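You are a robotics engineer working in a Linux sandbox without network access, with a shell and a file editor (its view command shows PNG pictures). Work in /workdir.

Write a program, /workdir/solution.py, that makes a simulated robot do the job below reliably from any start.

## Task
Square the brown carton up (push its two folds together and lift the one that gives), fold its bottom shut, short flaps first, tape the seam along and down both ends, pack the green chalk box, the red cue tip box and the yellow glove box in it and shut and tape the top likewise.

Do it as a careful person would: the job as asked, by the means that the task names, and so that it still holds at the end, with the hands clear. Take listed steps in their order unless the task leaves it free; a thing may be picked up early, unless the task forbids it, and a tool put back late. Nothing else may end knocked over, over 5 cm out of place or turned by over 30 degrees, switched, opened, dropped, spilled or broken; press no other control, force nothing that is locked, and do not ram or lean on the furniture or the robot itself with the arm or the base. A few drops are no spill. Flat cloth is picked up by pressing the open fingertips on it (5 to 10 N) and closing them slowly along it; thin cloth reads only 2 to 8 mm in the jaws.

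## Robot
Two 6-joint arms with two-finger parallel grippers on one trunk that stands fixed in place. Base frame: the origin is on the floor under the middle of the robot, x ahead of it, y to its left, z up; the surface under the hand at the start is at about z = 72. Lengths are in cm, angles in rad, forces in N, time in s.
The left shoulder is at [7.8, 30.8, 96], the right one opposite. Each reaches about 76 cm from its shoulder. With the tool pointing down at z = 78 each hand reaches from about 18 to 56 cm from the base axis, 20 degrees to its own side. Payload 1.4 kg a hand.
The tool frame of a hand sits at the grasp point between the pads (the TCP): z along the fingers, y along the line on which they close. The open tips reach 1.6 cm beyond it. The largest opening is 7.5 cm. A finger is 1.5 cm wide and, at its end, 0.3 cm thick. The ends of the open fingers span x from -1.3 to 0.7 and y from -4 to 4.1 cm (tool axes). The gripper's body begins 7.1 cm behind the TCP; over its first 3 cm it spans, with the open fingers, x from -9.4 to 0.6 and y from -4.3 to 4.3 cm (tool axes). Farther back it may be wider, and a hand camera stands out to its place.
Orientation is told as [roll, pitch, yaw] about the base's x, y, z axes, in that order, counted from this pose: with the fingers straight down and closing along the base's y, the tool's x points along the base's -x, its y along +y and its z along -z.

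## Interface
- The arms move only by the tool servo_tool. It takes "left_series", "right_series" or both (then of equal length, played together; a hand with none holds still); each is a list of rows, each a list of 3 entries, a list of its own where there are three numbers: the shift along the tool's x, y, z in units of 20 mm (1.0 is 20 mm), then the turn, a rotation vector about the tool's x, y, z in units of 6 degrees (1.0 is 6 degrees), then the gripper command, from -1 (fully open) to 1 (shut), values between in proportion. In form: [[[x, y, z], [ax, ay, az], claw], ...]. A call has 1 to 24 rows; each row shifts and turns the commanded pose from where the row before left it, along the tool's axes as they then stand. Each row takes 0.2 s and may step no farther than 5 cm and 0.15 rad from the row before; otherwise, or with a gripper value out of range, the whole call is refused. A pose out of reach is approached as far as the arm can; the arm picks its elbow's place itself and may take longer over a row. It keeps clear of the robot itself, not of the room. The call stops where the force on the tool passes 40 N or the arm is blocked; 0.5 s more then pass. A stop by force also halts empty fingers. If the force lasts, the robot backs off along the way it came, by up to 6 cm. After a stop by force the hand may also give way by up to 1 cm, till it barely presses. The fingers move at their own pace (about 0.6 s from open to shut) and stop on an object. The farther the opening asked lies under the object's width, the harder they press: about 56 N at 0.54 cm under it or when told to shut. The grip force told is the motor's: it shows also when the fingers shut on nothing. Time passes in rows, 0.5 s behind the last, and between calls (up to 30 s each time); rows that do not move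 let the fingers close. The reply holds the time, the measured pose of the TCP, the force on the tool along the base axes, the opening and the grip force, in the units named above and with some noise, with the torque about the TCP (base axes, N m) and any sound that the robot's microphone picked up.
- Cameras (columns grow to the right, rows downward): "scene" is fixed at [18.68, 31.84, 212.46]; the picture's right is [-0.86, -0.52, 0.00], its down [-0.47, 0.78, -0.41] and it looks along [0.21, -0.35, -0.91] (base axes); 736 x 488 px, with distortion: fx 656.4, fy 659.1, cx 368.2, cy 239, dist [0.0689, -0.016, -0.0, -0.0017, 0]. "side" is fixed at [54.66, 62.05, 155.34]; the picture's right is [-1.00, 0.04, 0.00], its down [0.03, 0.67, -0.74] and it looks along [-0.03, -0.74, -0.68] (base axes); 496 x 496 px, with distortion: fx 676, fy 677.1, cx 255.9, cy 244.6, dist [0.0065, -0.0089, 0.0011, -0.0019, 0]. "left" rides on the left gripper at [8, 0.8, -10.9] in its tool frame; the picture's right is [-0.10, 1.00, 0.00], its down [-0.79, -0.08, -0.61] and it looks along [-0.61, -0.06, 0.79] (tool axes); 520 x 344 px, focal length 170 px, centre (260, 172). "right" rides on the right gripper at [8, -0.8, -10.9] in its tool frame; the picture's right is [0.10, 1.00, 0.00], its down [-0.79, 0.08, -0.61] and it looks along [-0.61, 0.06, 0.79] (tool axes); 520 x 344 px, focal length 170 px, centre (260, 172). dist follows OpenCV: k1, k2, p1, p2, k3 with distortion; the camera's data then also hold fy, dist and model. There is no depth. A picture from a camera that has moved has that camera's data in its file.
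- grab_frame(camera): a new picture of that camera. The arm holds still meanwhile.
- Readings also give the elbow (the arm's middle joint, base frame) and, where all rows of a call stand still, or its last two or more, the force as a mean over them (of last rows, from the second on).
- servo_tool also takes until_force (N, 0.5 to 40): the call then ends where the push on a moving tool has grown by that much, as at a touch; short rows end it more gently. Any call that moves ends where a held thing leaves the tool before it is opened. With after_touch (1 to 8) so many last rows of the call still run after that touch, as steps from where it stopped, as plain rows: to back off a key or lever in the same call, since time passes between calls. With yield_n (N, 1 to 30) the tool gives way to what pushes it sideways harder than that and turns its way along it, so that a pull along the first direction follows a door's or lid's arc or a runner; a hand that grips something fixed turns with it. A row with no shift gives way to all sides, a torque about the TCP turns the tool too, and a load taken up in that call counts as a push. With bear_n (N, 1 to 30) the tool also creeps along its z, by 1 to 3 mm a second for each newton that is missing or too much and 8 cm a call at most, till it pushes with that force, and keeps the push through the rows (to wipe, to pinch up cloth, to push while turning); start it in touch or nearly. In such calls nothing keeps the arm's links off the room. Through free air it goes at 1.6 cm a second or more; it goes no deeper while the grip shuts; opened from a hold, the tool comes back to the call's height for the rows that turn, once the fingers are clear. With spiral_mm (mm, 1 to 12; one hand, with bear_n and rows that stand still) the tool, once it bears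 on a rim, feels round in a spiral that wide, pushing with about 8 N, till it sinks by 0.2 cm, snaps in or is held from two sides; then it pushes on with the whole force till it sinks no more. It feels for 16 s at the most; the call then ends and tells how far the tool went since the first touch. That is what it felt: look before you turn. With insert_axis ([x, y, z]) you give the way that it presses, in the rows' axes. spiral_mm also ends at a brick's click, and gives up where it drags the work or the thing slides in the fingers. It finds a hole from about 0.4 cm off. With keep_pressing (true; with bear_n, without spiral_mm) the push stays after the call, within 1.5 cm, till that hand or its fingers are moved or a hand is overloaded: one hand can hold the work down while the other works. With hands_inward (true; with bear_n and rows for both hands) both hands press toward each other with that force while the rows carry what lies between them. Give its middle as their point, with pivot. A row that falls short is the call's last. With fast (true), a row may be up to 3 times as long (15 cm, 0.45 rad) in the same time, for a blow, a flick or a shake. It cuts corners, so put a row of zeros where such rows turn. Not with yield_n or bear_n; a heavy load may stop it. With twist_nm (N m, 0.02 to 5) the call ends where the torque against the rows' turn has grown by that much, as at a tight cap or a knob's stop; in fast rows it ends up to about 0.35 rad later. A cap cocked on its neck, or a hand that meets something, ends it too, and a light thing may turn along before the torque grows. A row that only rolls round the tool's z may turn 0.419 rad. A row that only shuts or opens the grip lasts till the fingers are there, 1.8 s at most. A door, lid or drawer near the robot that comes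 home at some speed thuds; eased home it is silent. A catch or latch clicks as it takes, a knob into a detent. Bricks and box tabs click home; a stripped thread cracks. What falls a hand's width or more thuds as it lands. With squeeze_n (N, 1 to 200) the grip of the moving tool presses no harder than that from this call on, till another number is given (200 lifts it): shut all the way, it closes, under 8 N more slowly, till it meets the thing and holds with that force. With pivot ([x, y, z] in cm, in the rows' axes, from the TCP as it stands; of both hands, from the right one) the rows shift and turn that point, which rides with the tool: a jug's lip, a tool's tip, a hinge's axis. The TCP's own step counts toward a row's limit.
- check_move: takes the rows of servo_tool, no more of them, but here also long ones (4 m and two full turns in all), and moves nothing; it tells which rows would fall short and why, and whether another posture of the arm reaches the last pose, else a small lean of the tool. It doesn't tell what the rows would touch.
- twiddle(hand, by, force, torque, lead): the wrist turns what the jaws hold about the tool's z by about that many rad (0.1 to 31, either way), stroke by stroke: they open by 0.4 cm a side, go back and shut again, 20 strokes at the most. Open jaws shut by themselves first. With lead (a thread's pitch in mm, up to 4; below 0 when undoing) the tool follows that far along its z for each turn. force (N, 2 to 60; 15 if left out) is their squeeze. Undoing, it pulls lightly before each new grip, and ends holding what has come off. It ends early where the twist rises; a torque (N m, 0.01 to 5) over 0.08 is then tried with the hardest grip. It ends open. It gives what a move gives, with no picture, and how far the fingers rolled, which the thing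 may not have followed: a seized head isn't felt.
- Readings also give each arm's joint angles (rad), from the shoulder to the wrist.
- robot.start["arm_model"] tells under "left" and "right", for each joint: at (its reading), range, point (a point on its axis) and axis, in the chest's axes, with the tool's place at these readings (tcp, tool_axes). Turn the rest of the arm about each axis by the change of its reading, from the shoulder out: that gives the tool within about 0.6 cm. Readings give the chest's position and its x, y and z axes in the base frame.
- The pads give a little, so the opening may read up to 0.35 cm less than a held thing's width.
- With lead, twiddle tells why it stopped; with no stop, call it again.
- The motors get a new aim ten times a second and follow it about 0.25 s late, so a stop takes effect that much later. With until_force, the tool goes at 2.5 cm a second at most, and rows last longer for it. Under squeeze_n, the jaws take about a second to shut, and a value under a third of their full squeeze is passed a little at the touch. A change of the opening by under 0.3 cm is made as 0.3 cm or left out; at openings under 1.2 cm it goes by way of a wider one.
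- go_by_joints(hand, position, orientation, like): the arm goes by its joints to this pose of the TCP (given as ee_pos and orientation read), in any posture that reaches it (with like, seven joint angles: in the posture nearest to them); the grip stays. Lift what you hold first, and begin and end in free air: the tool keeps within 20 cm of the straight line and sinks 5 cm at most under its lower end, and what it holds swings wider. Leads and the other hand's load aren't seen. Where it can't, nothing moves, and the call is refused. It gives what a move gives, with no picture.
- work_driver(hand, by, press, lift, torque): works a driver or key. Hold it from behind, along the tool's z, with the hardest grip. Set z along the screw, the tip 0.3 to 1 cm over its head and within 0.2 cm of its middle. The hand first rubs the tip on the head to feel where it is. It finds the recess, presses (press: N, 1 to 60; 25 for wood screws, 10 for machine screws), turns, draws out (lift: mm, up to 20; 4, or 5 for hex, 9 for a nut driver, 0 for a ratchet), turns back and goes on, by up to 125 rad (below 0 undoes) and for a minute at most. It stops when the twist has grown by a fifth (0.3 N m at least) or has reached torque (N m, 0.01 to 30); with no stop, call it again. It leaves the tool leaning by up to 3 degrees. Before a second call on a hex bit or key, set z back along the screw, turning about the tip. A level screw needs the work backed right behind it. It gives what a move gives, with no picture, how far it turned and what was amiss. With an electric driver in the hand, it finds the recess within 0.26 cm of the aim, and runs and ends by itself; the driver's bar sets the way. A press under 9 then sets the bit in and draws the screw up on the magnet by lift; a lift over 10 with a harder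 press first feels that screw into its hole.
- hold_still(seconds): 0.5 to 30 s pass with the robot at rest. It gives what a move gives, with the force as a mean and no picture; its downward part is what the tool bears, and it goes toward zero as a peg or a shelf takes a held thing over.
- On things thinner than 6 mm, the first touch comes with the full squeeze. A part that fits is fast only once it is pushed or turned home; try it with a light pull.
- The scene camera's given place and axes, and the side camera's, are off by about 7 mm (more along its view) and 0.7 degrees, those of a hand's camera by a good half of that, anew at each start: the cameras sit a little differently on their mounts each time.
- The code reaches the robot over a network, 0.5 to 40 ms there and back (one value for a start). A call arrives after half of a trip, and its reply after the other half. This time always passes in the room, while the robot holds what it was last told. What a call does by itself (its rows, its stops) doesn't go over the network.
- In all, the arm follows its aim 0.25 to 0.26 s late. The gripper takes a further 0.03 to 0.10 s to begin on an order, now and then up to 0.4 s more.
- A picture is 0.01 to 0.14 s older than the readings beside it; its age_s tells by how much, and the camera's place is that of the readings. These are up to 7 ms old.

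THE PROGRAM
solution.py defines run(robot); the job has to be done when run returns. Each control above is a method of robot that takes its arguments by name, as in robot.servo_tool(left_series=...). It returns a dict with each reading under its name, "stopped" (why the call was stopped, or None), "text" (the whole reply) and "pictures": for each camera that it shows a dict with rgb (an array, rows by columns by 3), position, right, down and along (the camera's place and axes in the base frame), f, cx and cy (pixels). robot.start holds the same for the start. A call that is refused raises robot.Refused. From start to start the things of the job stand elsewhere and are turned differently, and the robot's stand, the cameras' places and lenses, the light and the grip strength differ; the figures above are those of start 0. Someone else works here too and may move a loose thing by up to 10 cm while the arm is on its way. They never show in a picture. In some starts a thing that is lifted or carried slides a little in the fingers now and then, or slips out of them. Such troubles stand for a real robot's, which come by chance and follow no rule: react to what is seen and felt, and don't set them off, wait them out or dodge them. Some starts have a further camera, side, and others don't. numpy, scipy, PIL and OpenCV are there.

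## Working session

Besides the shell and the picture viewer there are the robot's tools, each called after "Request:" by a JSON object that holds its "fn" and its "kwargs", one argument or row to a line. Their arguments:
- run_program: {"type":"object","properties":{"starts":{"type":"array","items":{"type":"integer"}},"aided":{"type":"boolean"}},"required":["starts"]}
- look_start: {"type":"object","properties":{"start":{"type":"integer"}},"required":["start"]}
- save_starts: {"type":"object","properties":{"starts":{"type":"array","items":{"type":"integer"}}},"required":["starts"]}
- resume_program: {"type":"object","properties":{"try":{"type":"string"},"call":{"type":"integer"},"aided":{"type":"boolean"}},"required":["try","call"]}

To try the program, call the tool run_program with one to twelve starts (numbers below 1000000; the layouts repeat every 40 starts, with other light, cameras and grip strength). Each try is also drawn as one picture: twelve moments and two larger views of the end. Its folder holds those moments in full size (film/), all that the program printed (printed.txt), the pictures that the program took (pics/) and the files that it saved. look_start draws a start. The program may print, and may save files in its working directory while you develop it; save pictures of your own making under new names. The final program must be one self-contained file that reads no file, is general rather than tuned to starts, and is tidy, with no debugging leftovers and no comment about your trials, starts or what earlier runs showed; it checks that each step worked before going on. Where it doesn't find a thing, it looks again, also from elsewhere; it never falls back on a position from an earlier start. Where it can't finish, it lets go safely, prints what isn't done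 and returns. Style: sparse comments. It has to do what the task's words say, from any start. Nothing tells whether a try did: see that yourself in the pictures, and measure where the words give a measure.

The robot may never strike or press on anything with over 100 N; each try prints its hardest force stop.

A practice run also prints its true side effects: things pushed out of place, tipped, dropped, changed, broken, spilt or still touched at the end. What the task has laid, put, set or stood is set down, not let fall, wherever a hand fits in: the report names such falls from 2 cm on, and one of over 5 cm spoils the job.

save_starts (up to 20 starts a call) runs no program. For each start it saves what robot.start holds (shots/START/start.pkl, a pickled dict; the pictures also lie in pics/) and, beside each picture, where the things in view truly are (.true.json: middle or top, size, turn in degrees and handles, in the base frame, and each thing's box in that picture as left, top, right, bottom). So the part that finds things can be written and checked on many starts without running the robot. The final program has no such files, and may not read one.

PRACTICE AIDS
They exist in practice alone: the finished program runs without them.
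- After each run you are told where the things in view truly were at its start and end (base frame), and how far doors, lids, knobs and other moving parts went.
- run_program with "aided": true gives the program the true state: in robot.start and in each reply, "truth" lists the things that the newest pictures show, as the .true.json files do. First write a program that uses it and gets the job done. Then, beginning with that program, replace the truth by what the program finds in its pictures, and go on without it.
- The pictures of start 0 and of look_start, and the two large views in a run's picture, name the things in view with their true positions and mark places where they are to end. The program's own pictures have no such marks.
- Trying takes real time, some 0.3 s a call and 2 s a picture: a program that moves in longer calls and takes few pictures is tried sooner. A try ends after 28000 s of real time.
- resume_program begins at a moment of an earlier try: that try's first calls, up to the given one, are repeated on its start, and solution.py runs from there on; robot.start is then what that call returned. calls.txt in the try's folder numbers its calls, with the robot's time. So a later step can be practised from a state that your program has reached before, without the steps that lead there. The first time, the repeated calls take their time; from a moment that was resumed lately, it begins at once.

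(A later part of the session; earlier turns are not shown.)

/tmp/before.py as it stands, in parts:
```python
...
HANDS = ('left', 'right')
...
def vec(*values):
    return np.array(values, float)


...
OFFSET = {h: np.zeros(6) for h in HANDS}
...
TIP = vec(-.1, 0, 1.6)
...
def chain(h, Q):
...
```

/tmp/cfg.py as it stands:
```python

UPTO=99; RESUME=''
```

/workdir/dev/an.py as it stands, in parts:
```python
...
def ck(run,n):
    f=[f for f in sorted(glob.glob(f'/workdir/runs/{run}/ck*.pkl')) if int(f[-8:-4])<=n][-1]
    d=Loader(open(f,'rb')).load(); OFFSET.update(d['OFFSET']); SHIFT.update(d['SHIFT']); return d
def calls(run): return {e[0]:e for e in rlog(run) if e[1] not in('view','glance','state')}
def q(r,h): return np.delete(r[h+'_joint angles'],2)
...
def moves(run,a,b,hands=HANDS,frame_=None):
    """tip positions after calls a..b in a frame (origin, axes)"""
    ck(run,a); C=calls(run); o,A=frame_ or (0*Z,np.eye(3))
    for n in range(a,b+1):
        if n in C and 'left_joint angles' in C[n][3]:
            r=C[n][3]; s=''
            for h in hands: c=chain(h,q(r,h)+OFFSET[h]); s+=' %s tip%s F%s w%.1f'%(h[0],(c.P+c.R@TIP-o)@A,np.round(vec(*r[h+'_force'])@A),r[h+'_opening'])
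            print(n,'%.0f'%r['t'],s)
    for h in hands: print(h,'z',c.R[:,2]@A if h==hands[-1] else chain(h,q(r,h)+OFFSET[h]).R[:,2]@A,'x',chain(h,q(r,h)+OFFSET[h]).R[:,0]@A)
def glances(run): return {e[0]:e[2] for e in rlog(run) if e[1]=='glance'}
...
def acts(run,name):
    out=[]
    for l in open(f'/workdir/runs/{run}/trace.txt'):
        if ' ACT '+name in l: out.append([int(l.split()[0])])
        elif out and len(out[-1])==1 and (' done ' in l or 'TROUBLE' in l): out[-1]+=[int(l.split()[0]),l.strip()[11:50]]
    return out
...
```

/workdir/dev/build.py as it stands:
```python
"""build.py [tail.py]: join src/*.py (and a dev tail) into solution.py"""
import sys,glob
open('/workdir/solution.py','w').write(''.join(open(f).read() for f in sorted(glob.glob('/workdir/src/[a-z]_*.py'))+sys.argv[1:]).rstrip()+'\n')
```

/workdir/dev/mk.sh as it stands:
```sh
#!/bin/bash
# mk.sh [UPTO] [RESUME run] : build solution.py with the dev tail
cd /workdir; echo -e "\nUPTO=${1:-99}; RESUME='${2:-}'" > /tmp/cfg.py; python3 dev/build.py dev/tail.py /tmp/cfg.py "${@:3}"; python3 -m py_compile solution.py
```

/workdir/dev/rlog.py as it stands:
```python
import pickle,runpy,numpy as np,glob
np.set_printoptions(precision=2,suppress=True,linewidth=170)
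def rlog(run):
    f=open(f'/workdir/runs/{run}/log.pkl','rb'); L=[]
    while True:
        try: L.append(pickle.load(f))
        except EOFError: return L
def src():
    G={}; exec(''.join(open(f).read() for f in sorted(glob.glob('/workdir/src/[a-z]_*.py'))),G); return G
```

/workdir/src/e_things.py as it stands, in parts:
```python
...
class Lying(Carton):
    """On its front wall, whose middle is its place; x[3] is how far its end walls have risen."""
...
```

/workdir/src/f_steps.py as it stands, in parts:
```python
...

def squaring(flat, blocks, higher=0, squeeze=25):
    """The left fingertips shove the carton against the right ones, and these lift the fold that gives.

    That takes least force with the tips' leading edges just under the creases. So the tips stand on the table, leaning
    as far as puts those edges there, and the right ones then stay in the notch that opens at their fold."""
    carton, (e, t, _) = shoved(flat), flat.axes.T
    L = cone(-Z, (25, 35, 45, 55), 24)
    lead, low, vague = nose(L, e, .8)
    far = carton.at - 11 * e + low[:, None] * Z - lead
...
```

View /workdir/v/a.jpg

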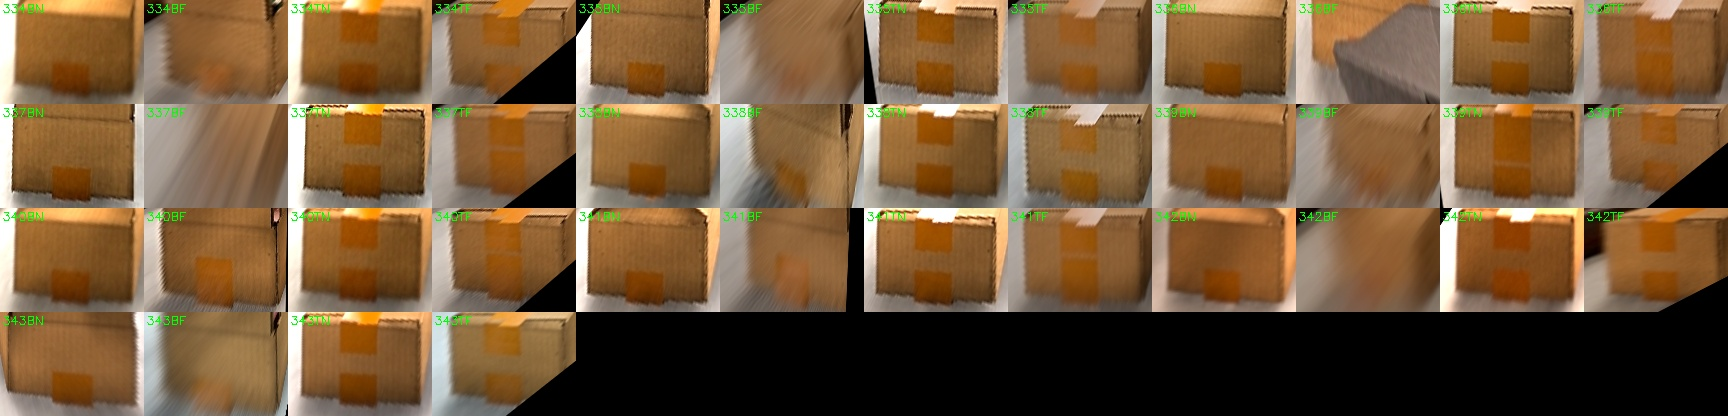

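```bash
cd /workdir && cat > /tmp/a.py <<'EOF'
from an import *
for run in ('132_start335','132_start343','132_start337','132_start338'):
    G=glances(run)
    for a in acts(run,'squaring'):
        if 'TROUBLE' not in a[2]: continue
        g=G[max(k for k in G if k<=a[0])]; c=Lying(g['d']['x']); print(run,a,c.x); ck(run,a[0]); C=calls(run)
        for n in range(a[0]+2,min(a[1],a[0]+11)+1):
            r=C[n][3]; s=''
            if 'left_joint angles' not in r: continue
            for h in HANDS: k=chain(h,q(r,h)+OFFSET[h]); s+=' %s%s F%s'%(h[0],np.round((k.P+k.R@TIP-c.at)@c.axes,1),np.round(-vec(*r[h+'_force'])@c.axes))
            if n>a[0]+2 and (n<a[0]+5 or n>a[0]+7 or n==a[1]): print('  ',n,re.sub(r' +',' ',s))
EOF
dev/py /tmp/a.py
```

```text
132_start335 [171, 174, 'TROUBLE stopped in row 11 (left hand): '] [  45.72   -8.33 -116.97    0.61]
   174  l[-11.9 0.1 0.5] F[-1. 1. 1.] r[28.6 0.8 0.5] F[ 0. 1. -0.]
132_start343 [118, 121, 'TROUBLE stopped in row 13 (left hand): '] [  44.57   -4.73 -117.58    1.28]
   121  l[-9.3 0.1 1. ] F[-1. -0. 0.] r[29.4 -0.2 0.3] F[-3. -0. -4.]
132_start343 [139, 150, 'TROUBLE the folds do not give @ act:126'] [  43.72   -6.82 -119.11    1.77]
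   142  l[-8.5 0.4 0.4] F[ 9. -9. -2.] r[28.3 1.1 0.4] F[-4. 2. -9.]
   143  l[-8.4 0.4 0.4] F[10. -5. -2.] r[28. 1. 0.5] F[-15. 5. -8.]
   147  l[-7.9 0.4 0.6] F[24. -5. -2.] r[27.3 1.4 2.6] F[-28. -1. -0.]
   148  l[-7.9 0.4 0.6] F[24. -4. -2.] r[27.3 1.4 2.6] F[-27. -2. 0.]
   149  l[-8.8 0.3 0.3] F[ 8. -7. -3.] r[26.6 0.1 9. ] F[-14. 1. 2.]
   150  l[-9.3 0.5 0.4] F[ 1. -4. 1.] r[28.3 1.3 0.6] F[-1. 2. -3.]
132_start337 [96, 107, 'TROUBLE the folds do not give @ act:126'] [  47.76  -10.55 -131.24   -0.26]
   99  l[-8.2 0.3 0.5] F[12. -6. -2.] r[28.3 0.9 0.1] F[-4. 1. -8.]
   100  l[-8. 0.2 0.6] F[ 8. 5. -4.] r[28.1 0.9 0.2] F[-15. 4. -8.]
   104  l[-7.8 0.4 0.6] F[19. 3. -2.] r[27.3 1.3 2.3] F[-22. -2. 3.]
   105  l[-7.7 0.4 0.6] F[20. 2. -2.] r[27.3 1.4 2.3] F[-23. -0. 4.]
   106  l[-8.9 0.5 0.5] F[10. -2. -2.] r[26.3 0.3 8.7] F[-15. 1. 1.]
   107  l[-9.5 0.6 0.7] F[0. 2. 1.] r[27.8 1.4 0.4] F[ 1. 0. -2.]
```

```bash
cd /workdir && dev/mk.sh 99 && diff -r src /tmp/src_c29b
```

```text
(no output)
```

Request:
{"fn": "run_program", "kwargs": {
  "starts": [344,345,346,347,348,349,350,351,352,353]
}}

```text
start 344: the program ran to its end; ended at 1238 s after 656 calls; force stops 0; side effects: none; picture: runs/133_start344/film.png
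truly, at the start (base frame, cm): brown carton middle [50.5, -3.6, 72.2], turned -156.0 degrees; green chalk box middle [53.2, 25.2, 73.4], turned 131.0 degrees; brown carton inside top [48.7, 0.5, 79.8], turned -156.0 degrees; red cue tip box middle [61.2, 15.4, 73.5], turned -148.0 degrees; yellow glove box middle [71.6, -1.1, 73.7], turned -47.0 degrees; brown carton back wall middle [36.8, -9.7, 73.1], turned to 178.0 degrees (shut 90.0, open 0.0); brown carton back bottom flap middle [33.2, -1.6, 73.1], turned to 0.0 degrees (shut 90.0, open 0.0); brown carton back top flap middle [40.4, -17.8, 73.1], turned to 0.0 degrees (shut 90.0, open 0.0); brown carton front bottom flap middle [46.9, 4.5, 72.2], turned to 0.0 degrees (shut 90.0, open 0.0); red tape gun middle [19.2, -27.9, 74.9], turned -70.0 degrees; brown carton left bottom flap middle [50.2, 5.6, 72.8], turned to 0.0 degrees (shut 90.0, open 0.0); brown carton front top flap middle [54.1, -11.7, 72.2], turned to 0.0 degrees (shut 90.0, open 0.0); brown carton left wall middle [53.7, -2.2, 72.8], turned to 2.0 degrees (shut 90.0, open 0.0); brown carton left top flap middle [57.2, -9.9, 72.8], turned to 0.0 degrees (shut 90.0, open 0.0); carton leaflet middle [63.8, -35.5, 85.3], turned -135.0 degrees
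truly, at the end (base frame, cm): brown carton middle [33.9, -23.0, 77.2], turned 141.0 degrees; green chalk box middle [42.1, -15.6, 74.0], turned 147.0 degrees; brown carton inside top [38.8, -17.1, 72.8], turned 141.0 degrees; red cue tip box middle [39.9, -21.7, 74.2], turned 141.0 degrees; yellow glove box middle [38.8, -16.0, 77.1], turned -127.0 degrees; brown carton front top flap middle [36.3, -20.1, 82.3], turned to 90.3 degrees (shut 90.0, open 0.0); brown carton left top flap middle [44.2, -21.7, 81.9], turned to 90.0 degrees (shut 90.0, open 0.0); brown carton right top flap middle [32.9, -12.1, 81.7], turned to 92.7 degrees (shut 90.0, open 0.0); brown carton back top flap middle [40.8, -13.7, 82.3], turned to 89.6 degrees (shut 90.0, open 0.0); red tape gun middle [19.1, -28.4, 74.9], turned -67.0 degrees; brown carton left wall middle [47.2, -24.0, 77.2], turned to 87.8 degrees (shut 90.0, open 0.0); brown carton front bottom flap middle [36.3, -20.1, 72.2], turned to 90.0 degrees (shut 90.0, open 0.0); brown carton right wall middle [29.9, -9.8, 77.2], turned to 87.8 degrees (shut 90.0, open 0.0); brown carton left bottom flap middle [44.2, -21.7, 72.5], turned to 89.7 degrees (shut 90.0, open 0.0); brown carton back wall middle [43.2, -10.8, 77.2], turned to 92.2 degrees (shut 90.0, open 0.0); brown carton back bottom flap middle [40.8, -13.7, 72.2], turned to 90.0 degrees (shut 90.0, open 0.0)
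truly, parts that move: brown carton back wall turns from 90 (shut) to 0 (open) degrees: 178 at the start, 45 to 178 on the way, 92.2 at the end; brown carton back bottom flap turns from 90 (shut) to 0 (open) degrees: 0 at the start, -0.9 to 90.5 on the way, 90 at the end; brown carton back top flap turns from 90 (shut) to 0 (open) degrees: 0 at the start, 0 to 90.4 on the way, 89.6 at the end; brown carton front bottom flap turns from 90 (shut) to 0 (open) degrees: 0 at the start, -1.2 to 90.4 on the way, 90 at the end; brown carton left bottom flap turns from 90 (shut) to 0 (open) degrees: 0 at the start, -1.9 to 156.5 on the way, 89.7 at the end; brown carton front top flap turns from 90 (shut) to 0 (open) degrees: 0 at the start, -1.6 to 90.4 on the way, 90.3 at the end; brown carton left wall turns from 90 (shut) to 0 (open) degrees: 2 at the start, 2 to 135 on the way, 87.8 at the end; brown carton left top flap turns from 90 (shut) to 0 (open) degrees: 0 at the start, 0 to 144.1 on the way, 90 at the end
END t1238

start 345: the program ran to its end; ended at 1479 s after 776 calls; force stops 0; side effects: none; picture: runs/133_start345/film.png
truly, at the start (base frame, cm): brown carton middle [41.0, -1.2, 72.2], turned -159.0 degrees; green chalk box middle [50.0, 24.9, 73.4], turned -124.0 degrees; brown carton inside top [39.5, 2.9, 79.8], turned -159.0 degrees; red cue tip box middle [53.5, 13.4, 73.5], turned -44.0 degrees; yellow glove box middle [65.6, 6.3, 73.7], turned 175.0 degrees; brown carton back wall middle [27.0, -6.5, 73.1], turned to 178.0 degrees (shut 90.0, open 0.0); brown carton back bottom flap middle [23.9, 1.8, 73.1], turned to 0.0 degrees (shut 90.0, open 0.0); brown carton right bottom flap middle [20.7, 0.2, 72.4], turned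 to -0.0 degrees (shut 90.0, open 0.0); brown carton back top flap middle [30.1, -14.8, 73.1], turned to 0.0 degrees (shut 90.0, open 0.0); brown carton front bottom flap middle [37.9, 7.1, 72.2], turned to 0.0 degrees (shut 90.0, open 0.0); brown carton left bottom flap middle [41.3, 7.9, 72.8], turned to 0.0 degrees (shut 90.0, open 0.0); brown carton left wall middle [44.3, 0.0, 72.8], turned to 2.0 degrees (shut 90.0, open 0.0); brown carton front top flap middle [44.1, -9.6, 72.2], turned to 0.0 degrees (shut 90.0, open 0.0); brown carton left top flap middle [47.3, -8.0, 72.8], turned to 0.0 degrees (shut 90.0, open 0.0); red tape gun middle [21.1, -37.3, 74.9], turned -40.0 degrees
truly, at the end (base frame, cm): brown carton middle [37.4, -11.0, 77.2], turned 138.0 degrees; green chalk box middle [46.4, -4.1, 74.0], turned 145.0 degrees; brown carton inside top [42.6, -5.3, 72.8], turned 138.0 degrees; red cue tip box middle [43.4, -9.7, 74.2], turned -39.0 degrees; yellow glove box middle [42.8, -4.7, 77.1], turned 49.0 degrees; brown carton right top flap middle [37.0, -0.1, 81.8], turned to 91.4 degrees (shut 90.0, open 0.0); red tape gun middle [21.1, -36.9, 74.9], turned -42.0 degrees; brown carton back top flap middle [44.8, -2.1, 82.3], turned to 90.3 degrees (shut 90.0, open 0.0); brown carton right wall middle [34.1, 2.4, 77.2], turned to 87.8 degrees (shut 90.0, open 0.0); brown carton front top flap middle [40.0, -8.2, 82.3], turned to 90.3 degrees (shut 90.0, open 0.0); brown carton left top flap middle [47.8, -10.1, 81.9], turned to 90.0 degrees (shut 90.0, open 0.0); brown carton back wall middle [47.3, 0.8, 77.2], turned to 92.2 degrees (shut 90.0, open 0.0); brown carton right bottom flap middle [37.0, -0.1, 72.6], turned to 90.4 degrees (shut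 90.0, open 0.0); brown carton left wall middle [50.7, -12.6, 77.2], turned to 87.8 degrees (shut 90.0, open 0.0); brown carton back bottom flap middle [44.8, -2.1, 72.2], turned to 90.0 degrees (shut 90.0, open 0.0); brown carton front bottom flap middle [40.0, -8.2, 72.2], turned to 90.0 degrees (shut 90.0, open 0.0)
truly, parts that move: brown carton back wall turns from 90 (shut) to 0 (open) degrees: 178 at the start, 45 to 178 on the way, 92.2 at the end; brown carton back bottom flap turns from 90 (shut) to 0 (open) degrees: 0 at the start, -1.2 to 90.4 on the way, 90 at the end; brown carton right bottom flap turns from 90 (shut) to 0 (open) degrees: -0 at the start, -0 to 156.4 on the way, 90.4 at the end; brown carton back top flap turns from 90 (shut) to 0 (open) degrees: 0 at the start, 0 to 90.3 on the way, 90.3 at the end; brown carton front bottom flap turns from 90 (shut) to 0 (open) degrees: 0 at the start, -0.1 to 90.4 on the way, 90 at the end; brown carton left bottom flap turns from 90 (shut) to 0 (open) degrees: 0 at the start, -1.4 to 157.1 on the way, 89.7 at the end; brown carton left wall turns from 90 (shut) to 0 (open) degrees: 2 at the start, 2 to 135 on the way, 87.8 at the end; brown carton front top flap turns from 90 (shut) to 0 (open) degrees: 0 at the start, -2.3 to 90.3 on the way, 90.3 at the end
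Trouble: the folds do not give
Trouble: the folds do not give
Trouble: stopped in row 7 (left hand): the arm was blocked (hand on something outside); the commanded pose is now the measured one
Trouble: a flap does not go down
END t1479

start 346: the program ran to its end; ended at 1597 s after 873 calls; force stops 0; side effects: prize glove on the floor; picture: runs/133_start346/film.png
truly, at the start (base frame, cm): brown carton middle [37.1, -4.6, 72.2], turned -145.0 degrees; green chalk box middle [47.6, 19.8, 73.4], turned -143.0 degrees; brown carton inside top [34.5, -0.9, 79.8], turned -145.0 degrees; red cue tip box middle [50.6, 11.2, 73.5], turned 54.0 degrees; yellow glove box middle [58.7, 6.7, 73.7], turned -150.0 degrees; brown carton back bottom flap middle [19.7, -5.9, 73.1], turned to 0.0 degrees (shut 90.0, open 0.0); brown carton back wall middle [24.8, -13.2, 73.1], turned to 178.0 degrees (shut 90.0, open 0.0); brown carton front bottom flap middle [32.0, 2.7, 72.2], turned to 0.0 degrees (shut 90.0, open 0.0); brown carton left bottom flap middle [35.1, 4.4, 72.8], turned to 0.0 degrees (shut 90.0, open 0.0); brown carton back top flap middle [29.9, -20.5, 73.1], turned to 0.0 degrees (shut 90.0, open 0.0); brown carton left wall middle [40.0, -2.6, 72.8], turned to 2.0 degrees (shut 90.0, open 0.0); brown carton front top flap middle [42.2, -11.9, 72.2], turned to 0.0 degrees (shut 90.0, open 0.0); brown carton left top flap middle [44.8, -9.6, 72.8], turned to 0.0 degrees (shut 90.0, open 0.0); red tape gun middle [18.1, -38.8, 74.9], turned -57.0 degrees
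truly, at the end (base frame, cm): brown carton middle [47.7, 5.5, 77.2], turned -28.0 degrees; green chalk box middle [48.2, 0.1, 74.1], turned 156.0 degrees; brown carton inside top [44.1, -1.3, 72.8], turned -28.0 degrees; red cue tip box middle [46.2, -5.7, 74.2], turned -28.0 degrees; yellow glove box middle [0.9, 66.2, 1.7], turned -180.0 degrees; brown carton back top flap middle [41.0, -8.4, 86.1], turned to 0.5 degrees (shut 90.0, open 0.0); brown carton front top flap middle [47.6, 5.4, 86.1], turned to 1.4 degrees (shut 90.0, open 0.0); brown carton left top flap middle [34.5, 3.8, 85.7], turned to 0.6 degrees (shut 90.0, open 0.0); brown carton back wall middle [41.0, -8.4, 77.2], turned to 92.6 degrees (shut 90.0, open 0.0); brown carton left wall middle [34.5, 3.8, 77.2], turned to 87.4 degrees (shut 90.0, open 0.0); brown carton right top flap middle [54.2, -6.7, 85.7], turned to 0.2 degrees (shut 90.0, open 0.0); brown carton left bottom flap middle [37.9, 2.1, 72.6], turned to 89.9 degrees (shut 90.0, open 0.0); red tape gun middle [33.6, -33.3, 74.9], turned -72.0 degrees; brown carton back bottom flap middle [42.8, -5.0, 72.2], turned to 90.2 degrees (shut 90.0, open 0.0); brown carton front bottom flap middle [45.9, 2.1, 72.2], turned to 90.2 degrees (shut 90.0, open 0.0); brown carton right wall middle [54.2, -6.7, 77.2], turned to 87.4 degrees (shut 90.0, open 0.0)
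truly, parts that move: brown carton back bottom flap turns from 90 (shut) to 0 (open) degrees: 0 at the start, -2.9 to 90.3 on the way, 90.2 at the end; brown carton back wall turns from 90 (shut) to 0 (open) degrees: 178 at the start, 45 to 178 on the way, 92.6 at the end; brown carton front bottom flap turns from 90 (shut) to 0 (open) degrees: 0 at the start, -0.8 to 90.3 on the way, 90.2 at the end; brown carton left bottom flap turns from 90 (shut) to 0 (open) degrees: 0 at the start, 0 to 151.1 on the way, 89.9 at the end; brown carton back top flap turns from 90 (shut) to 0 (open) degrees: 0 at the start, -4.7 to 2.5 on the way, 0.5 at the end; brown carton left wall turns from 90 (shut) to 0 (open) degrees: 2 at the start, 2 to 135 on the way, 87.4 at the end; brown carton front top flap turns from 90 (shut) to 0 (open) degrees: 0 at the start, 0 to 4 on the way, 1.4 at the end; brown carton left top flap turns from 90 (shut) to 0 (open) degrees: 0 at the start, 0 to 0.8 on the way, 0.6 at the end
Trouble: the yellow box is not to be seen
Trouble: the yellow box is not to be seen
Trouble: the yellow box is not to be seen
Trouble: the yellow box is not to be seen
Trouble: the yellow box is not to be seen
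Trouble: the yellow box is not to be seen
Trouble: the yellow box is not to be seen
Trouble: the yellow box is not to be seen
Trouble: the yellow box is not to be seen
Trouble: the yellow box is not to be seen
Trouble: the yellow box is not to be seen
Trouble: the yellow box is not to be seen
Trouble: the yellow box is not to be seen
Trouble: the yellow box is not to be seen
Trouble: the yellow box is not to be seen
Trouble: the yellow box is not to be seen
STOPPED packing the yellow box : the yellow box is not to be seen t1591

start 347: the program ran to its end; ended at 1479 s after 759 calls; force stops 0; side effects: none; picture: runs/133_start347/film.png
truly, at the start (base frame, cm): brown carton middle [42.7, -15.6, 72.2], turned -150.0 degrees; green chalk box middle [35.3, 3.6, 73.4], turned -124.0 degrees; brown carton inside top [40.5, -11.7, 79.8], turned -150.0 degrees; red cue tip box middle [45.5, 13.0, 73.5], turned 44.0 degrees; yellow glove box middle [60.2, 2.0, 73.7], turned 93.0 degrees; brown carton back top flap middle [34.3, -30.8, 73.1], turned to 0.0 degrees (shut 90.0, open 0.0); brown carton back wall middle [29.8, -23.1, 73.1], turned to 178.0 degrees (shut 90.0, open 0.0); brown carton front top flap middle [47.2, -23.2, 72.2], turned to 0.0 degrees (shut 90.0, open 0.0); brown carton back bottom flap middle [25.3, -15.5, 73.1], turned to 0.0 degrees (shut 90.0, open 0.0); brown carton left top flap middle [50.0, -21.1, 72.8], turned to 0.0 degrees (shut 90.0, open 0.0); brown carton left wall middle [45.7, -13.8, 72.8], turned to 2.0 degrees (shut 90.0, open 0.0); brown carton right bottom flap middle [22.5, -17.6, 72.4], turned to -0.0 degrees (shut 90.0, open 0.0); brown carton front bottom flap middle [38.2, -7.9, 72.2],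 turned to 0.0 degrees (shut 90.0, open 0.0); brown carton left bottom flap middle [41.4, -6.5, 72.8], turned to 0.0 degrees (shut 90.0, open 0.0); red tape gun middle [15.2, -35.4, 74.9], turned -41.0 degrees; carton leaflet middle [69.1, -37.2, 85.3], turned -130.0 degrees
truly, at the end (base frame, cm): brown carton middle [42.0, 2.2, 77.2], turned -39.0 degrees; green chalk box middle [41.1, -2.8, 74.0], turned 148.0 degrees; brown carton inside top [37.2, -3.8, 72.8], turned -39.0 degrees; red cue tip box middle [38.5, -8.6, 74.2], turned -38.0 degrees; yellow glove box middle [37.6, -4.3, 77.2], turned -129.0 degrees; brown carton left top flap middle [31.7, 0.8, 81.9], turned to 90.5 degrees (shut 90.0, open 0.0); brown carton front top flap middle [39.6, -0.8, 82.3], turned to 90.3 degrees (shut 90.0, open 0.0); red tape gun middle [17.1, -36.0, 74.9], turned -39.0 degrees; brown carton left wall middle [28.7, 3.1, 77.2], turned to 87.9 degrees (shut 90.0, open 0.0); brown carton back top flap middle [35.1, -7.1, 82.3], turned to 90.3 degrees (shut 90.0, open 0.0); brown carton back wall middle [32.7, -10.1, 77.2], turned to 92.1 degrees (shut 90.0, open 0.0); brown carton right top flap middle [43.0, -8.7, 81.9], turned to 90.0 degrees (shut 90.0, open 0.0); brown carton left bottom flap middle [31.7, 0.8, 72.5], turned to 89.7 degrees (shut 90.0, open 0.0); brown carton right wall middle [46.1, -11.0, 77.2], turned to 87.9 degrees (shut 90.0, open 0.0); brown carton front bottom flap middle [39.6, -0.8, 72.2], turned to 90.0 degrees (shut 90.0, open 0.0); brown carton back bottom flap middle [35.1, -7.1, 72.2], turned to 90.0 degrees (shut 90.0, open 0.0)
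truly, parts that move: brown carton back top flap turns from 90 (shut) to 0 (open) degrees: 0 at the start, -1.5 to 90.3 on the way, 90.3 at the end; brown carton back wall turns from 90 (shut) to 0 (open) degrees: 178 at the start, 45 to 178 on the way, 92.1 at the end; brown carton front top flap turns from 90 (shut) to 0 (open) degrees: 0 at the start, 0 to 90.3 on the way, 90.3 at the end; brown carton back bottom flap turns from 90 (shut) to 0 (open) degrees: 0 at the start, -0.5 to 90.3 on the way, 90 at the end; brown carton left top flap turns from 90 (shut) to 0 (open) degrees: 0 at the start, -1.7 to 154.6 on the way, 90.5 at the end; brown carton left wall turns from 90 (shut) to 0 (open) degrees: 2 at the start, 2 to 135 on the way, 87.9 at the end; brown carton right bottom flap turns from 90 (shut) to 0 (open) degrees: -0 at the start, -2.3 to 156.5 on the way, 89.7 at the end; brown carton front bottom flap turns from 90 (shut) to 0 (open) degrees: 0 at the start, -0.7 to 90.3 on the way, 90 at the end
END t1479

start 348: the program ran to its end; ended at 1911 s after 1007 calls; force stops 0; side effects: none; picture: runs/133_start348/film.png
truly, at the start (base frame, cm): brown carton middle [30.7, -6.8, 72.2], turned -137.0 degrees; green chalk box middle [43.7, 15.2, 73.4], turned 71.0 degrees; brown carton inside top [27.7, -3.5, 79.8], turned -137.0 degrees; red cue tip box middle [50.3, -0.6, 73.5], turned -171.0 degrees; yellow glove box middle [63.3, 4.1, 73.7], turned -8.0 degrees; brown carton left bottom flap middle [27.5, 1.8, 72.8], turned to 0.0 degrees (shut 90.0, open 0.0); brown carton left wall middle [33.3, -4.4, 72.8], turned to 2.0 degrees (shut 90.0, open 0.0); brown carton left top flap middle [39.1, -10.6, 72.8],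 turned to 0.0 degrees (shut 90.0, open 0.0); brown carton front top flap middle [36.8, -13.3, 72.2], turned to 0.0 degrees (shut 90.0, open 0.0); brown carton front bottom flap middle [24.7, -0.3, 72.2], turned to 0.0 degrees (shut 90.0, open 0.0); brown carton back wall middle [19.7, -17.0, 73.1], turned to 178.0 degrees (shut 90.0, open 0.0); brown carton back top flap middle [25.8, -23.5, 73.1], turned to 0.0 degrees (shut 90.0, open 0.0); brown carton back bottom flap middle [13.7, -10.5, 73.1], turned to 0.0 degrees (shut 90.0, open 0.0); carton leaflet middle [53.5, -33.5, 85.3], turned -141.0 degrees; red tape gun middle [13.8, -44.3, 74.9], turned -22.0 degrees
truly, at the end (base frame, cm): brown carton middle [38.6, -12.4, 77.2], turned 137.0 degrees; green chalk box middle [48.4, -6.2, 74.1], turned -40.0 degrees; brown carton inside top [43.8, -6.7, 72.8], turned 137.0 degrees; red cue tip box middle [44.2, -11.2, 74.2], turned 138.0 degrees; yellow glove box middle [43.6, -6.3, 77.1], turned 48.0 degrees; brown carton right top flap middle [38.3, -1.4, 81.6], turned to 95.4 degrees (shut 90.0, open 0.0); brown carton front top flap middle [41.2, -9.6, 82.3], turned to 90.3 degrees (shut 90.0, open 0.0); brown carton right wall middle [35.4, 1.1, 77.2], turned to 87.7 degrees (shut 90.0, open 0.0); carton leaflet middle [53.9, -34.2, 85.3], turned -141.0 degrees; brown carton back top flap middle [46.0, -3.5, 82.3], turned to 90.4 degrees (shut 90.0, open 0.0); red tape gun middle [13.7, -44.0, 74.9], turned -29.0 degrees; brown carton left top flap middle [48.9, -11.6, 81.8], turned to 91.1 degrees (shut 90.0, open 0.0); brown carton back wall middle [48.6, -0.7, 77.2], turned to 92.3 degrees (shut 90.0, open 0.0); brown carton left wall middle [51.8,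 -14.1, 77.2], turned to 87.7 degrees (shut 90.0, open 0.0); brown carton front bottom flap middle [41.2, -9.6, 72.2], turned to 90.0 degrees (shut 90.0, open 0.0); brown carton left bottom flap middle [48.9, -11.6, 72.5], turned to 89.7 degrees (shut 90.0, open 0.0)
truly, parts that move: brown carton left bottom flap turns from 90 (shut) to 0 (open) degrees: 0 at the start, -1.5 to 159.7 on the way, 89.7 at the end; brown carton left wall turns from 90 (shut) to 0 (open) degrees: 2 at the start, 2 to 135 on the way, 87.7 at the end; brown carton left top flap turns from 90 (shut) to 0 (open) degrees: 0 at the start, -0.2 to 144.2 on the way, 91.1 at the end; brown carton front top flap turns from 90 (shut) to 0 (open) degrees: 0 at the start, -12.5 to 90.4 on the way, 90.3 at the end; brown carton front bottom flap turns from 90 (shut) to 0 (open) degrees: 0 at the start, 0 to 90.5 on the way, 90 at the end; brown carton back wall turns from 90 (shut) to 0 (open) degrees: 178 at the start, 45 to 178 on the way, 92.3 at the end; brown carton back top flap turns from 90 (shut) to 0 (open) degrees: 0 at the start, -9.9 to 90.4 on the way, 90.4 at the end; brown carton back bottom flap turns from 90 (shut) to 0 (open) degrees: 0 at the start, -0.8 to 90.5 on the way, 90 at the end
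Trouble: the folds do not give
Trouble: the fingers have not closed on the yellow box
Trouble: the fingers have not closed on the yellow box
Trouble: a flap does not go down
END t1911

start 349: the program ran to its end; ended at 1343 s after 708 calls; force stops 0; side effects: none; picture: runs/133_start349/film.png
truly, at the start (base frame, cm): brown carton middle [42.0, -3.3, 72.2], turned -157.0 degrees; green chalk box middle [48.5, 15.1, 73.4], turned 127.0 degrees; brown carton inside top [40.3, 0.8, 79.8], turned -157.0 degrees; red cue tip box middle [61.2, 16.1, 73.5], turned 143.0 degrees; yellow glove box middle [71.3, 3.3, 73.7], turned -97.0 degrees; brown carton back wall middle [28.2, -9.1, 73.1], turned to 178.0 degrees (shut 90.0, open 0.0); brown carton back bottom flap middle [24.7, -0.9, 73.1], turned to 0.0 degrees (shut 90.0, open 0.0); brown carton right bottom flap middle [21.7, -2.6, 72.4], turned to -0.0 degrees (shut 90.0, open 0.0); brown carton left bottom flap middle [42.0, 5.9, 72.8], turned to 0.0 degrees (shut 90.0, open 0.0); brown carton back top flap middle [31.6, -17.3, 73.1], turned to 0.0 degrees (shut 90.0, open 0.0); brown carton front bottom flap middle [38.6, 4.9, 72.2], turned to 0.0 degrees (shut 90.0, open 0.0); brown carton left wall middle [45.2, -2.0, 72.8], turned to 2.0 degrees (shut 90.0, open 0.0); brown carton front top flap middle [45.4, -11.5, 72.2], turned to 0.0 degrees (shut 90.0, open 0.0); red tape gun middle [20.2, -29.4, 74.9], turned -50.0 degrees; brown carton left top flap middle [48.5, -9.8, 72.8], turned to 0.0 degrees (shut 90.0, open 0.0)
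truly, at the end (base frame, cm): brown carton middle [33.2, -10.6, 77.2], turned 133.0 degrees; green chalk box middle [42.6, -5.0, 74.1], turned 140.0 degrees; brown carton inside top [38.8, -5.4, 72.8], turned 133.0 degrees; red cue tip box middle [39.5, -10.2, 74.3], turned 136.0 degrees; yellow glove box middle [38.5, -5.7, 77.1], turned -137.0 degrees; brown carton right top flap middle [33.7, 0.3, 81.7], turned to 93.3 degrees (shut 90.0, open 0.0); red tape gun middle [21.1, -29.5, 74.9], turned -59.0 degrees; brown carton back top flap middle [41.3, -2.3, 82.3], turned to 90.4 degrees (shut 90.0, open 0.0); brown carton right wall middle [31.0, 3.0, 77.2], turned to 87.7 degrees (shut 90.0, open 0.0); brown carton front top flap middle [36.0, -8.0, 82.3], turned to 90.3 degrees (shut 90.0, open 0.0); brown carton left top flap middle [43.6, -10.7, 81.9], turned to 90.8 degrees (shut 90.0, open 0.0); brown carton back wall middle [44.1, 0.3, 77.2], turned to 92.3 degrees (shut 90.0, open 0.0); brown carton left wall middle [46.3, -13.4, 77.2], turned to 87.7 degrees (shut 90.0, open 0.0); brown carton right bottom flap middle [33.7, 0.3, 72.5], turned to 89.7 degrees (shut 90.0, open 0.0); carton leaflet middle [60.7, -29.3, 85.3], turned -138.0 degrees; brown carton back bottom flap middle [41.3, -2.3, 72.2], turned to 90.0 degrees (shut 90.0, open 0.0)
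truly, parts that move: brown carton back wall turns from 90 (shut) to 0 (open) degrees: 178 at the start, 45 to 178 on the way, 92.3 at the end; brown carton back bottom flap turns from 90 (shut) to 0 (open) degrees: 0 at the start, -1.4 to 90.4 on the way, 90 at the end; brown carton right bottom flap turns from 90 (shut) to 0 (open) degrees: -0 at the start, -0 to 152.8 on the way, 89.7 at the end; brown carton left bottom flap turns from 90 (shut) to 0 (open) degrees: 0 at the start, -2.5 to 152.3 on the way, 89.7 at the end; brown carton back top flap turns from 90 (shut) to 0 (open) degrees: 0 at the start, 0 to 90.4 on the way, 90.4 at the end; brown carton front bottom flap turns from 90 (shut) to 0 (open) degrees: 0 at the start, -1.6 to 90.4 on the way, 90 at the end; brown carton left wall turns from 90 (shut) to 0 (open) degrees: 2 at the start, 2 to 135 on the way, 87.7 at the end; brown carton front top flap turns from 90 (shut) to 0 (open) degrees: 0 at the start, -2.7 to 90.4 on the way, 90.3 at the end
Trouble: a flap does not go down
END t1343

start 350: the program ran to its end; ended at 1589 s after 880 calls; force stops 0; side effects: none; picture: runs/133_start350/film.png
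truly, at the start (base frame, cm): brown carton middle [39.9, -10.7, 72.2], turned -158.0 degrees; green chalk box middle [44.4, 15.4, 73.4], turned -116.0 degrees; brown carton inside top [38.3, -6.6, 79.8], turned -158.0 degrees; red cue tip box middle [55.1, 5.3, 73.5], turned -124.0 degrees; yellow glove box middle [61.7, -3.5, 73.7], turned -147.0 degrees; brown carton left bottom flap middle [40.1, -1.5, 72.8], turned to 0.0 degrees (shut 90.0, open 0.0); brown carton front bottom flap middle [36.7, -2.5, 72.2], turned to 0.0 degrees (shut 90.0, open 0.0); brown carton back top flap middle [29.2, -24.5, 73.1], turned to 0.0 degrees (shut 90.0, open 0.0); carton leaflet middle [51.0, -36.0, 85.3], turned -136.0 degrees; brown carton front top flap middle [43.2, -19.0, 72.2], turned to 0.0 degrees (shut 90.0, open 0.0); brown carton back wall middle [26.0, -16.2, 73.1], turned to 178.0 degrees (shut 90.0, open 0.0); brown carton left top flap middle [46.3, -17.3, 72.8], turned to 0.0 degrees (shut 90.0, open 0.0); brown carton back bottom flap middle [22.7, -8.0, 73.1], turned to 0.0 degrees (shut 90.0, open 0.0); brown carton left wall middle [43.2, -9.4, 72.8], turned to 2.0 degrees (shut 90.0, open 0.0); red tape gun middle [8.5, -38.0, 74.9], turned -43.0 degrees
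truly, at the end (base frame, cm): brown carton middle [36.1, -11.1, 77.2], turned 134.0 degrees; green chalk box middle [46.9, -6.1, 74.1], turned 135.0 degrees; brown carton inside top [41.6, -5.8, 72.8], turned 134.0 degrees; red cue tip box middle [42.0, -10.2, 74.2], turned -44.0 degrees; yellow glove box middle [41.7, -5.3, 77.1], turned -130.0 degrees; brown carton right top flap middle [36.4, -0.2, 81.9], turned to 90.6 degrees (shut 90.0, open 0.0); carton leaflet middle [51.0, -36.0, 85.3], turned -136.0 degrees; brown carton right wall middle [33.7, 2.5, 77.2], turned to 87.8 degrees (shut 90.0, open 0.0); brown carton back top flap middle [44.0, -2.7, 82.3], turned to 90.3 degrees (shut 90.0, open 0.0); brown carton front top flap middle [38.8, -8.5, 82.3], turned to 90.3 degrees (shut 90.0, open 0.0); brown carton left top flap middle [46.4, -11.0, 81.9], turned to 90.0 degrees (shut 90.0, open 0.0); brown carton back wall middle [46.8, -0.1, 77.2], turned to 92.2 degrees (shut 90.0, open 0.0); red tape gun middle [10.0, -38.7, 74.9], turned -45.0 degrees; brown carton left wall middle [49.2, -13.7, 77.2], turned to 87.8 degrees (shut 90.0, open 0.0); brown carton back bottom flap middle [44.0, -2.7, 72.2], turned to 90.0 degrees (shut 90.0, open 0.0); brown carton front bottom flap middle [38.8, -8.5, 72.2], turned to 90.0 degrees (shut 90.0, open 0.0)
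truly, parts that move: brown carton left bottom flap turns from 90 (shut) to 0 (open) degrees: 0 at the start, -2.3 to 157.8 on the way, 89.7 at the end; brown carton front bottom flap turns from 90 (shut) to 0 (open) degrees: 0 at the start, -0.1 to 90.4 on the way, 90 at the end; brown carton back top flap turns from 90 (shut) to 0 (open) degrees: 0 at the start, 0 to 90.3 on the way, 90.3 at the end; brown carton front top flap turns from 90 (shut) to 0 (open) degrees: 0 at the start, -2.2 to 90.3 on the way, 90.3 at the end; brown carton back wall turns from 90 (shut) to 0 (open) degrees: 178 at the start, 45 to 178 on the way, 92.2 at the end; brown carton left top flap turns from 90 (shut) to 0 (open) degrees: 0 at the start, -0.2 to 144 on the way, 90 at the end; brown carton back bottom flap turns from 90 (shut) to 0 (open) degrees: 0 at the start, -0.6 to 90.5 on the way, 90 at the end; brown carton left wall turns from 90 (shut) to 0 (open) degrees: 2 at the start, 2 to 135 on the way, 87.8 at the end
Trouble: it does not get there
Trouble: it does not get there
END t1589

start 351: the program ran to its end; ended at 1434 s after 763 calls; force stops 0; side effects: none; picture: runs/133_start351/film.png
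truly, at the start (base frame, cm): brown carton middle [34.1, -11.4, 72.2], turned -141.0 degrees; green chalk box middle [43.1, 11.7, 73.4], turned -62.0 degrees; brown carton inside top [31.3, -7.9, 79.8], turned -141.0 degrees; red cue tip box middle [53.3, 2.3, 73.5], turned -23.0 degrees; yellow glove box middle [61.8, -6.3, 73.7], turned 73.0 degrees; brown carton back top flap middle [28.0, -27.7, 73.1], turned to 0.0 degrees (shut 90.0, open 0.0); brown carton front top flap middle [39.7, -18.3, 72.2], turned to 0.0 degrees (shut 90.0, open 0.0); brown carton left bottom flap middle [31.6, -2.5, 72.8], turned to 0.0 degrees (shut 90.0, open 0.0); brown carton left top flap middle [42.2, -15.8, 72.8], turned to 0.0 degrees (shut 90.0, open 0.0); brown carton back wall middle [22.4, -20.7, 73.1], turned to 178.0 degrees (shut 90.0, open 0.0); brown carton left wall middle [36.9, -9.2, 72.8], turned to 2.0 degrees (shut 90.0, open 0.0); brown carton front bottom flap middle [28.6, -4.4, 72.2], turned to 0.0 degrees (shut 90.0, open 0.0); brown carton back bottom flap middle [16.9, -13.8, 73.1], turned to 0.0 degrees (shut 90.0, open 0.0); red tape gun middle [13.4, -37.9, 74.9], turned -60.0 degrees; carton leaflet middle [60.6, -38.9, 85.3], turned -143.0 degrees
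truly, at the end (base frame, cm): brown carton middle [38.0, -13.1, 77.2], turned 139.0 degrees; green chalk box middle [46.8, -6.0, 74.0], turned -37.0 degrees; brown carton inside top [43.0, -7.3, 72.8], turned 139.0 degrees; red cue tip box middle [43.8, -11.6, 74.2], turned -39.0 degrees; yellow glove box middle [43.0, -6.9, 77.1], turned 53.0 degrees; brown carton right top flap middle [37.4, -2.2, 81.9], turned to 90.4 degrees (shut 90.0, open 0.0); brown carton front top flap middle [40.5, -10.3, 82.3], turned to 90.3 degrees (shut 90.0, open 0.0); brown carton right wall middle [34.4, 0.2, 77.2], turned to 87.8 degrees (shut 90.0, open 0.0); red tape gun middle [14.9, -38.6, 74.9], turned -64.0 degrees; brown carton left top flap middle [48.3, -12.1, 81.9], turned to 90.0 degrees (shut 90.0, open 0.0); brown carton back top flap middle [45.2, -4.1, 82.3], turned to 90.3 degrees (shut 90.0, open 0.0); brown carton back wall middle [47.7, -1.2, 77.2], turned to 92.2 degrees (shut 90.0, open 0.0); brown carton left wall middle [51.3, -14.5, 77.2], turned to 87.8 degrees (shut 90.0, open 0.0); carton leaflet middle [60.6, -38.9, 85.3], turned -143.0 degrees; brown carton front bottom flap middle [40.5, -10.3, 72.2], turned to 90.0 degrees (shut 90.0, open 0.0); brown carton left bottom flap middle [48.3, -12.1, 72.5], turned to 89.7 degrees (shut 90.0, open 0.0)
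truly, parts that move: brown carton back top flap turns from 90 (shut) to 0 (open) degrees: 0 at the start, 0 to 90.3 on the way, 90.3 at the end; brown carton front top flap turns from 90 (shut) to 0 (open) degrees: 0 at the start, -1.4 to 90.3 on the way, 90.3 at the end; brown carton left bottom flap turns from 90 (shut) to 0 (open) degrees: 0 at the start, -0.8 to 158.7 on the way, 89.7 at the end; brown carton left top flap turns from 90 (shut) to 0 (open) degrees: 0 at the start, 0 to 144 on the way, 90 at the end; brown carton back wall turns from 90 (shut) to 0 (open) degrees: 178 at the start, 45 to 178 on the way, 92.2 at the end; brown carton left wall turns from 90 (shut) to 0 (open) degrees: 2 at the start, 2 to 135 on the way, 87.8 at the end; brown carton front bottom flap turns from 90 (shut) to 0 (open) degrees: 0 at the start, -11.9 to 90.4 on the way, 90 at the end; brown carton back bottom flap turns from 90 (shut) to 0 (open) degrees: 0 at the start, -11.9 to 90.4 on the way, 90 at the end
Trouble: the arms have no room for it
Trouble: the fingers do not get over an end wall
END t1434

start 352: the program ran to its end; ended at 1338 s after 704 calls; force stops 0; side effects: none; picture: runs/133_start352/film.png
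truly, at the start (base frame, cm): brown carton middle [42.2, -7.9, 72.2], turned -127.0 degrees; green chalk box middle [51.8, 16.5, 73.4], turned 35.0 degrees; brown carton inside top [38.6, -5.3, 79.8], turned -127.0 degrees; red cue tip box middle [63.4, 7.8, 73.5], turned 98.0 degrees; yellow glove box middle [69.5, -6.6, 73.7], turned 60.0 degrees; brown carton back wall middle [33.2, -20.0, 73.1], turned to 178.0 degrees (shut 90.0, open 0.0); brown carton back bottom flap middle [26.1, -14.7, 73.1], turned to 0.0 degrees (shut 90.0, open 0.0); brown carton back top flap middle [40.3, -25.3, 73.1], turned to 0.0 degrees (shut 90.0, open 0.0); brown carton left wall middle [44.3, -5.1, 72.8], turned to 2.0 degrees (shut 90.0, open 0.0); brown carton front bottom flap middle [35.0, -2.6, 72.2], turned to 0.0 degrees (shut 90.0, open 0.0); brown carton front top flap middle [49.3, -13.2, 72.2], turned to 0.0 degrees (shut 90.0, open 0.0); brown carton left bottom flap middle [37.5, 0.0, 72.8], turned to 0.0 degrees (shut 90.0, open 0.0); brown carton left top flap middle [51.1, -10.2, 72.8], turned to 0.0 degrees (shut 90.0, open 0.0); red tape gun middle [18.2, -37.6, 74.9], turned -69.0 degrees; carton leaflet middle [70.4, -34.4, 85.3], turned -130.0 degrees
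truly, at the end (base frame, cm): brown carton middle [47.8, -1.0, 77.2], turned -45.0 degrees; green chalk box middle [46.7, -5.7, 74.0], turned -40.0 degrees; brown carton inside top [42.3, -6.4, 72.8], turned -45.0 degrees; red cue tip box middle [43.4, -11.2, 74.2], turned 137.0 degrees; yellow glove box middle [42.4, -6.4, 77.1], turned 44.0 degrees; brown carton left top flap middle [37.4, -1.3, 81.8], turned to 91.5 degrees (shut 90.0, open 0.0); red tape gun middle [19.3, -38.1, 74.9], turned -59.0 degrees; brown carton back top flap middle [40.0, -9.5, 82.3], turned to 90.3 degrees (shut 90.0, open 0.0); brown carton left wall middle [34.6, 1.3, 77.2], turned to 87.8 degrees (shut 90.0, open 0.0); brown carton front top flap middle [45.1, -3.7, 82.3], turned to 90.3 degrees (shut 90.0, open 0.0); brown carton back wall middle [37.3, -12.2, 77.2], turned to 92.2 degrees (shut 90.0, open 0.0); brown carton right top flap middle [47.6, -11.9, 81.9], turned to 90.0 degrees (shut 90.0, open 0.0); brown carton right wall middle [50.4, -14.5, 77.2], turned to 87.8 degrees (shut 90.0, open 0.0); brown carton left bottom flap middle [37.4, -1.3, 72.5], turned to 89.7 degrees (shut 90.0, open 0.0); brown carton back bottom flap middle [40.0, -9.5, 72.2], turned to 90.0 degrees (shut 90.0, open 0.0); brown carton front bottom flap middle [45.1, -3.7, 72.2], turned to 90.0 degrees (shut 90.0, open 0.0)
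truly, parts that move: brown carton back wall turns from 90 (shut) to 0 (open) degrees: 178 at the start, 45 to 178 on the way, 92.2 at the end; brown carton back bottom flap turns from 90 (shut) to 0 (open) degrees: 0 at the start, 0 to 90.3 on the way, 90 at the end; brown carton back top flap turns from 90 (shut) to 0 (open) degrees: 0 at the start, -4.7 to 90.3 on the way, 90.3 at the end; brown carton left wall turns from 90 (shut) to 0 (open) degrees: 2 at the start, 2 to 135 on the way, 87.8 at the end; brown carton front bottom flap turns from 90 (shut) to 0 (open) degrees: 0 at the start, -0.5 to 90.3 on the way, 90 at the end; brown carton front top flap turns from 90 (shut) to 0 (open) degrees: 0 at the start, 0 to 90.3 on the way, 90.3 at the end; brown carton left bottom flap turns from 90 (shut) to 0 (open) degrees: 0 at the start, 0 to 149.3 on the way, 89.7 at the end; brown carton left top flap turns from 90 (shut) to 0 (open) degrees: 0 at the start, -2.5 to 154.4 on the way, 91.5 at the end
END t1338

start 353: the program ran to its end; ended at 1400 s after 729 calls; force stops 0; side effects: none; picture: runs/133_start353/film.png
truly, at the start (base frame, cm): brown carton middle [39.3, -13.5, 72.2], turned -143.0 degrees; green chalk box middle [47.2, 11.3, 73.4], turned 172.0 degrees; brown carton inside top [36.7, -9.9, 79.8], turned -143.0 degrees; red cue tip box middle [53.0, 0.1, 73.5], turned -112.0 degrees; yellow glove box middle [72.0, -15.2, 73.7], turned 66.0 degrees; brown carton back top flap middle [32.6, -29.5, 73.1], turned to 0.0 degrees (shut 90.0, open 0.0); brown carton back wall middle [27.3, -22.4, 73.1], turned to 178.0 degrees (shut 90.0, open 0.0); brown carton front top flap middle [44.7, -20.6, 72.2], turned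 to 0.0 degrees (shut 90.0, open 0.0); brown carton left top flap middle [47.2, -18.2, 72.8], turned to 0.0 degrees (shut 90.0, open 0.0); brown carton left wall middle [42.2, -11.4, 72.8], turned to 2.0 degrees (shut 90.0, open 0.0); brown carton left bottom flap middle [37.1, -4.6, 72.8], turned to 0.0 degrees (shut 90.0, open 0.0); brown carton front bottom flap middle [34.0, -6.3, 72.2], turned to 0.0 degrees (shut 90.0, open 0.0); brown carton back bottom flap middle [22.0, -15.3, 73.1], turned to 0.0 degrees (shut 90.0, open 0.0); carton leaflet middle [51.3, -49.7, 85.3], turned -147.0 degrees; red tape gun middle [17.2, -38.7, 74.9], turned -43.0 degrees
truly, at the end (base frame, cm): brown carton middle [36.2, -11.3, 77.2], turned 135.0 degrees; green chalk box middle [45.6, -4.7, 74.0], turned 142.0 degrees; brown carton inside top [41.7, -5.9, 72.8], turned 135.0 degrees; red cue tip box middle [42.7, -10.1, 74.2], turned -44.0 degrees; yellow glove box middle [41.3, -4.9, 77.1], turned 49.0 degrees; brown carton right top flap middle [36.4, -0.3, 81.7], turned to 92.5 degrees (shut 90.0, open 0.0); brown carton front top flap middle [38.9, -8.6, 82.3], turned to 90.3 degrees (shut 90.0, open 0.0); brown carton right wall middle [33.6, 2.3, 77.2], turned to 87.7 degrees (shut 90.0, open 0.0); red tape gun middle [17.3, -37.8, 74.9], turned -56.0 degrees; brown carton left top flap middle [46.6, -11.0, 81.9], turned to 90.3 degrees (shut 90.0, open 0.0); brown carton back top flap middle [44.0, -2.8, 82.3], turned to 90.3 degrees (shut 90.0, open 0.0); carton leaflet middle [51.3, -49.7, 85.3], turned -147.0 degrees; brown carton back wall middle [46.7, -0.1, 77.2], turned to 92.3 degrees (shut 90.0, open 0.0); brown carton left wall middle [49.3, -13.6, 77.2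], turned to 87.7 degrees (shut 90.0, open 0.0); brown carton front bottom flap middle [38.9, -8.6, 72.2], turned to 90.0 degrees (shut 90.0, open 0.0); brown carton left bottom flap middle [46.6, -11.0, 72.5], turned to 89.7 degrees (shut 90.0, open 0.0)
truly, parts that move: brown carton back top flap turns from 90 (shut) to 0 (open) degrees: 0 at the start, 0 to 90.4 on the way, 90.3 at the end; brown carton back wall turns from 90 (shut) to 0 (open) degrees: 178 at the start, 45 to 178 on the way, 92.3 at the end; brown carton front top flap turns from 90 (shut) to 0 (open) degrees: 0 at the start, -1.5 to 90.3 on the way, 90.3 at the end; brown carton left top flap turns from 90 (shut) to 0 (open) degrees: 0 at the start, 0 to 144.1 on the way, 90.3 at the end; brown carton left wall turns from 90 (shut) to 0 (open) degrees: 2 at the start, 2 to 135 on the way, 87.7 at the end; brown carton left bottom flap turns from 90 (shut) to 0 (open) degrees: 0 at the start, -3.2 to 157.3 on the way, 89.7 at the end; brown carton front bottom flap turns from 90 (shut) to 0 (open) degrees: 0 at the start, 0 to 90.4 on the way, 90 at the end; brown carton back bottom flap turns from 90 (shut) to 0 (open) degrees: 0 at the start, -1 to 90.4 on the way, 90 at the end
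END t1400
```

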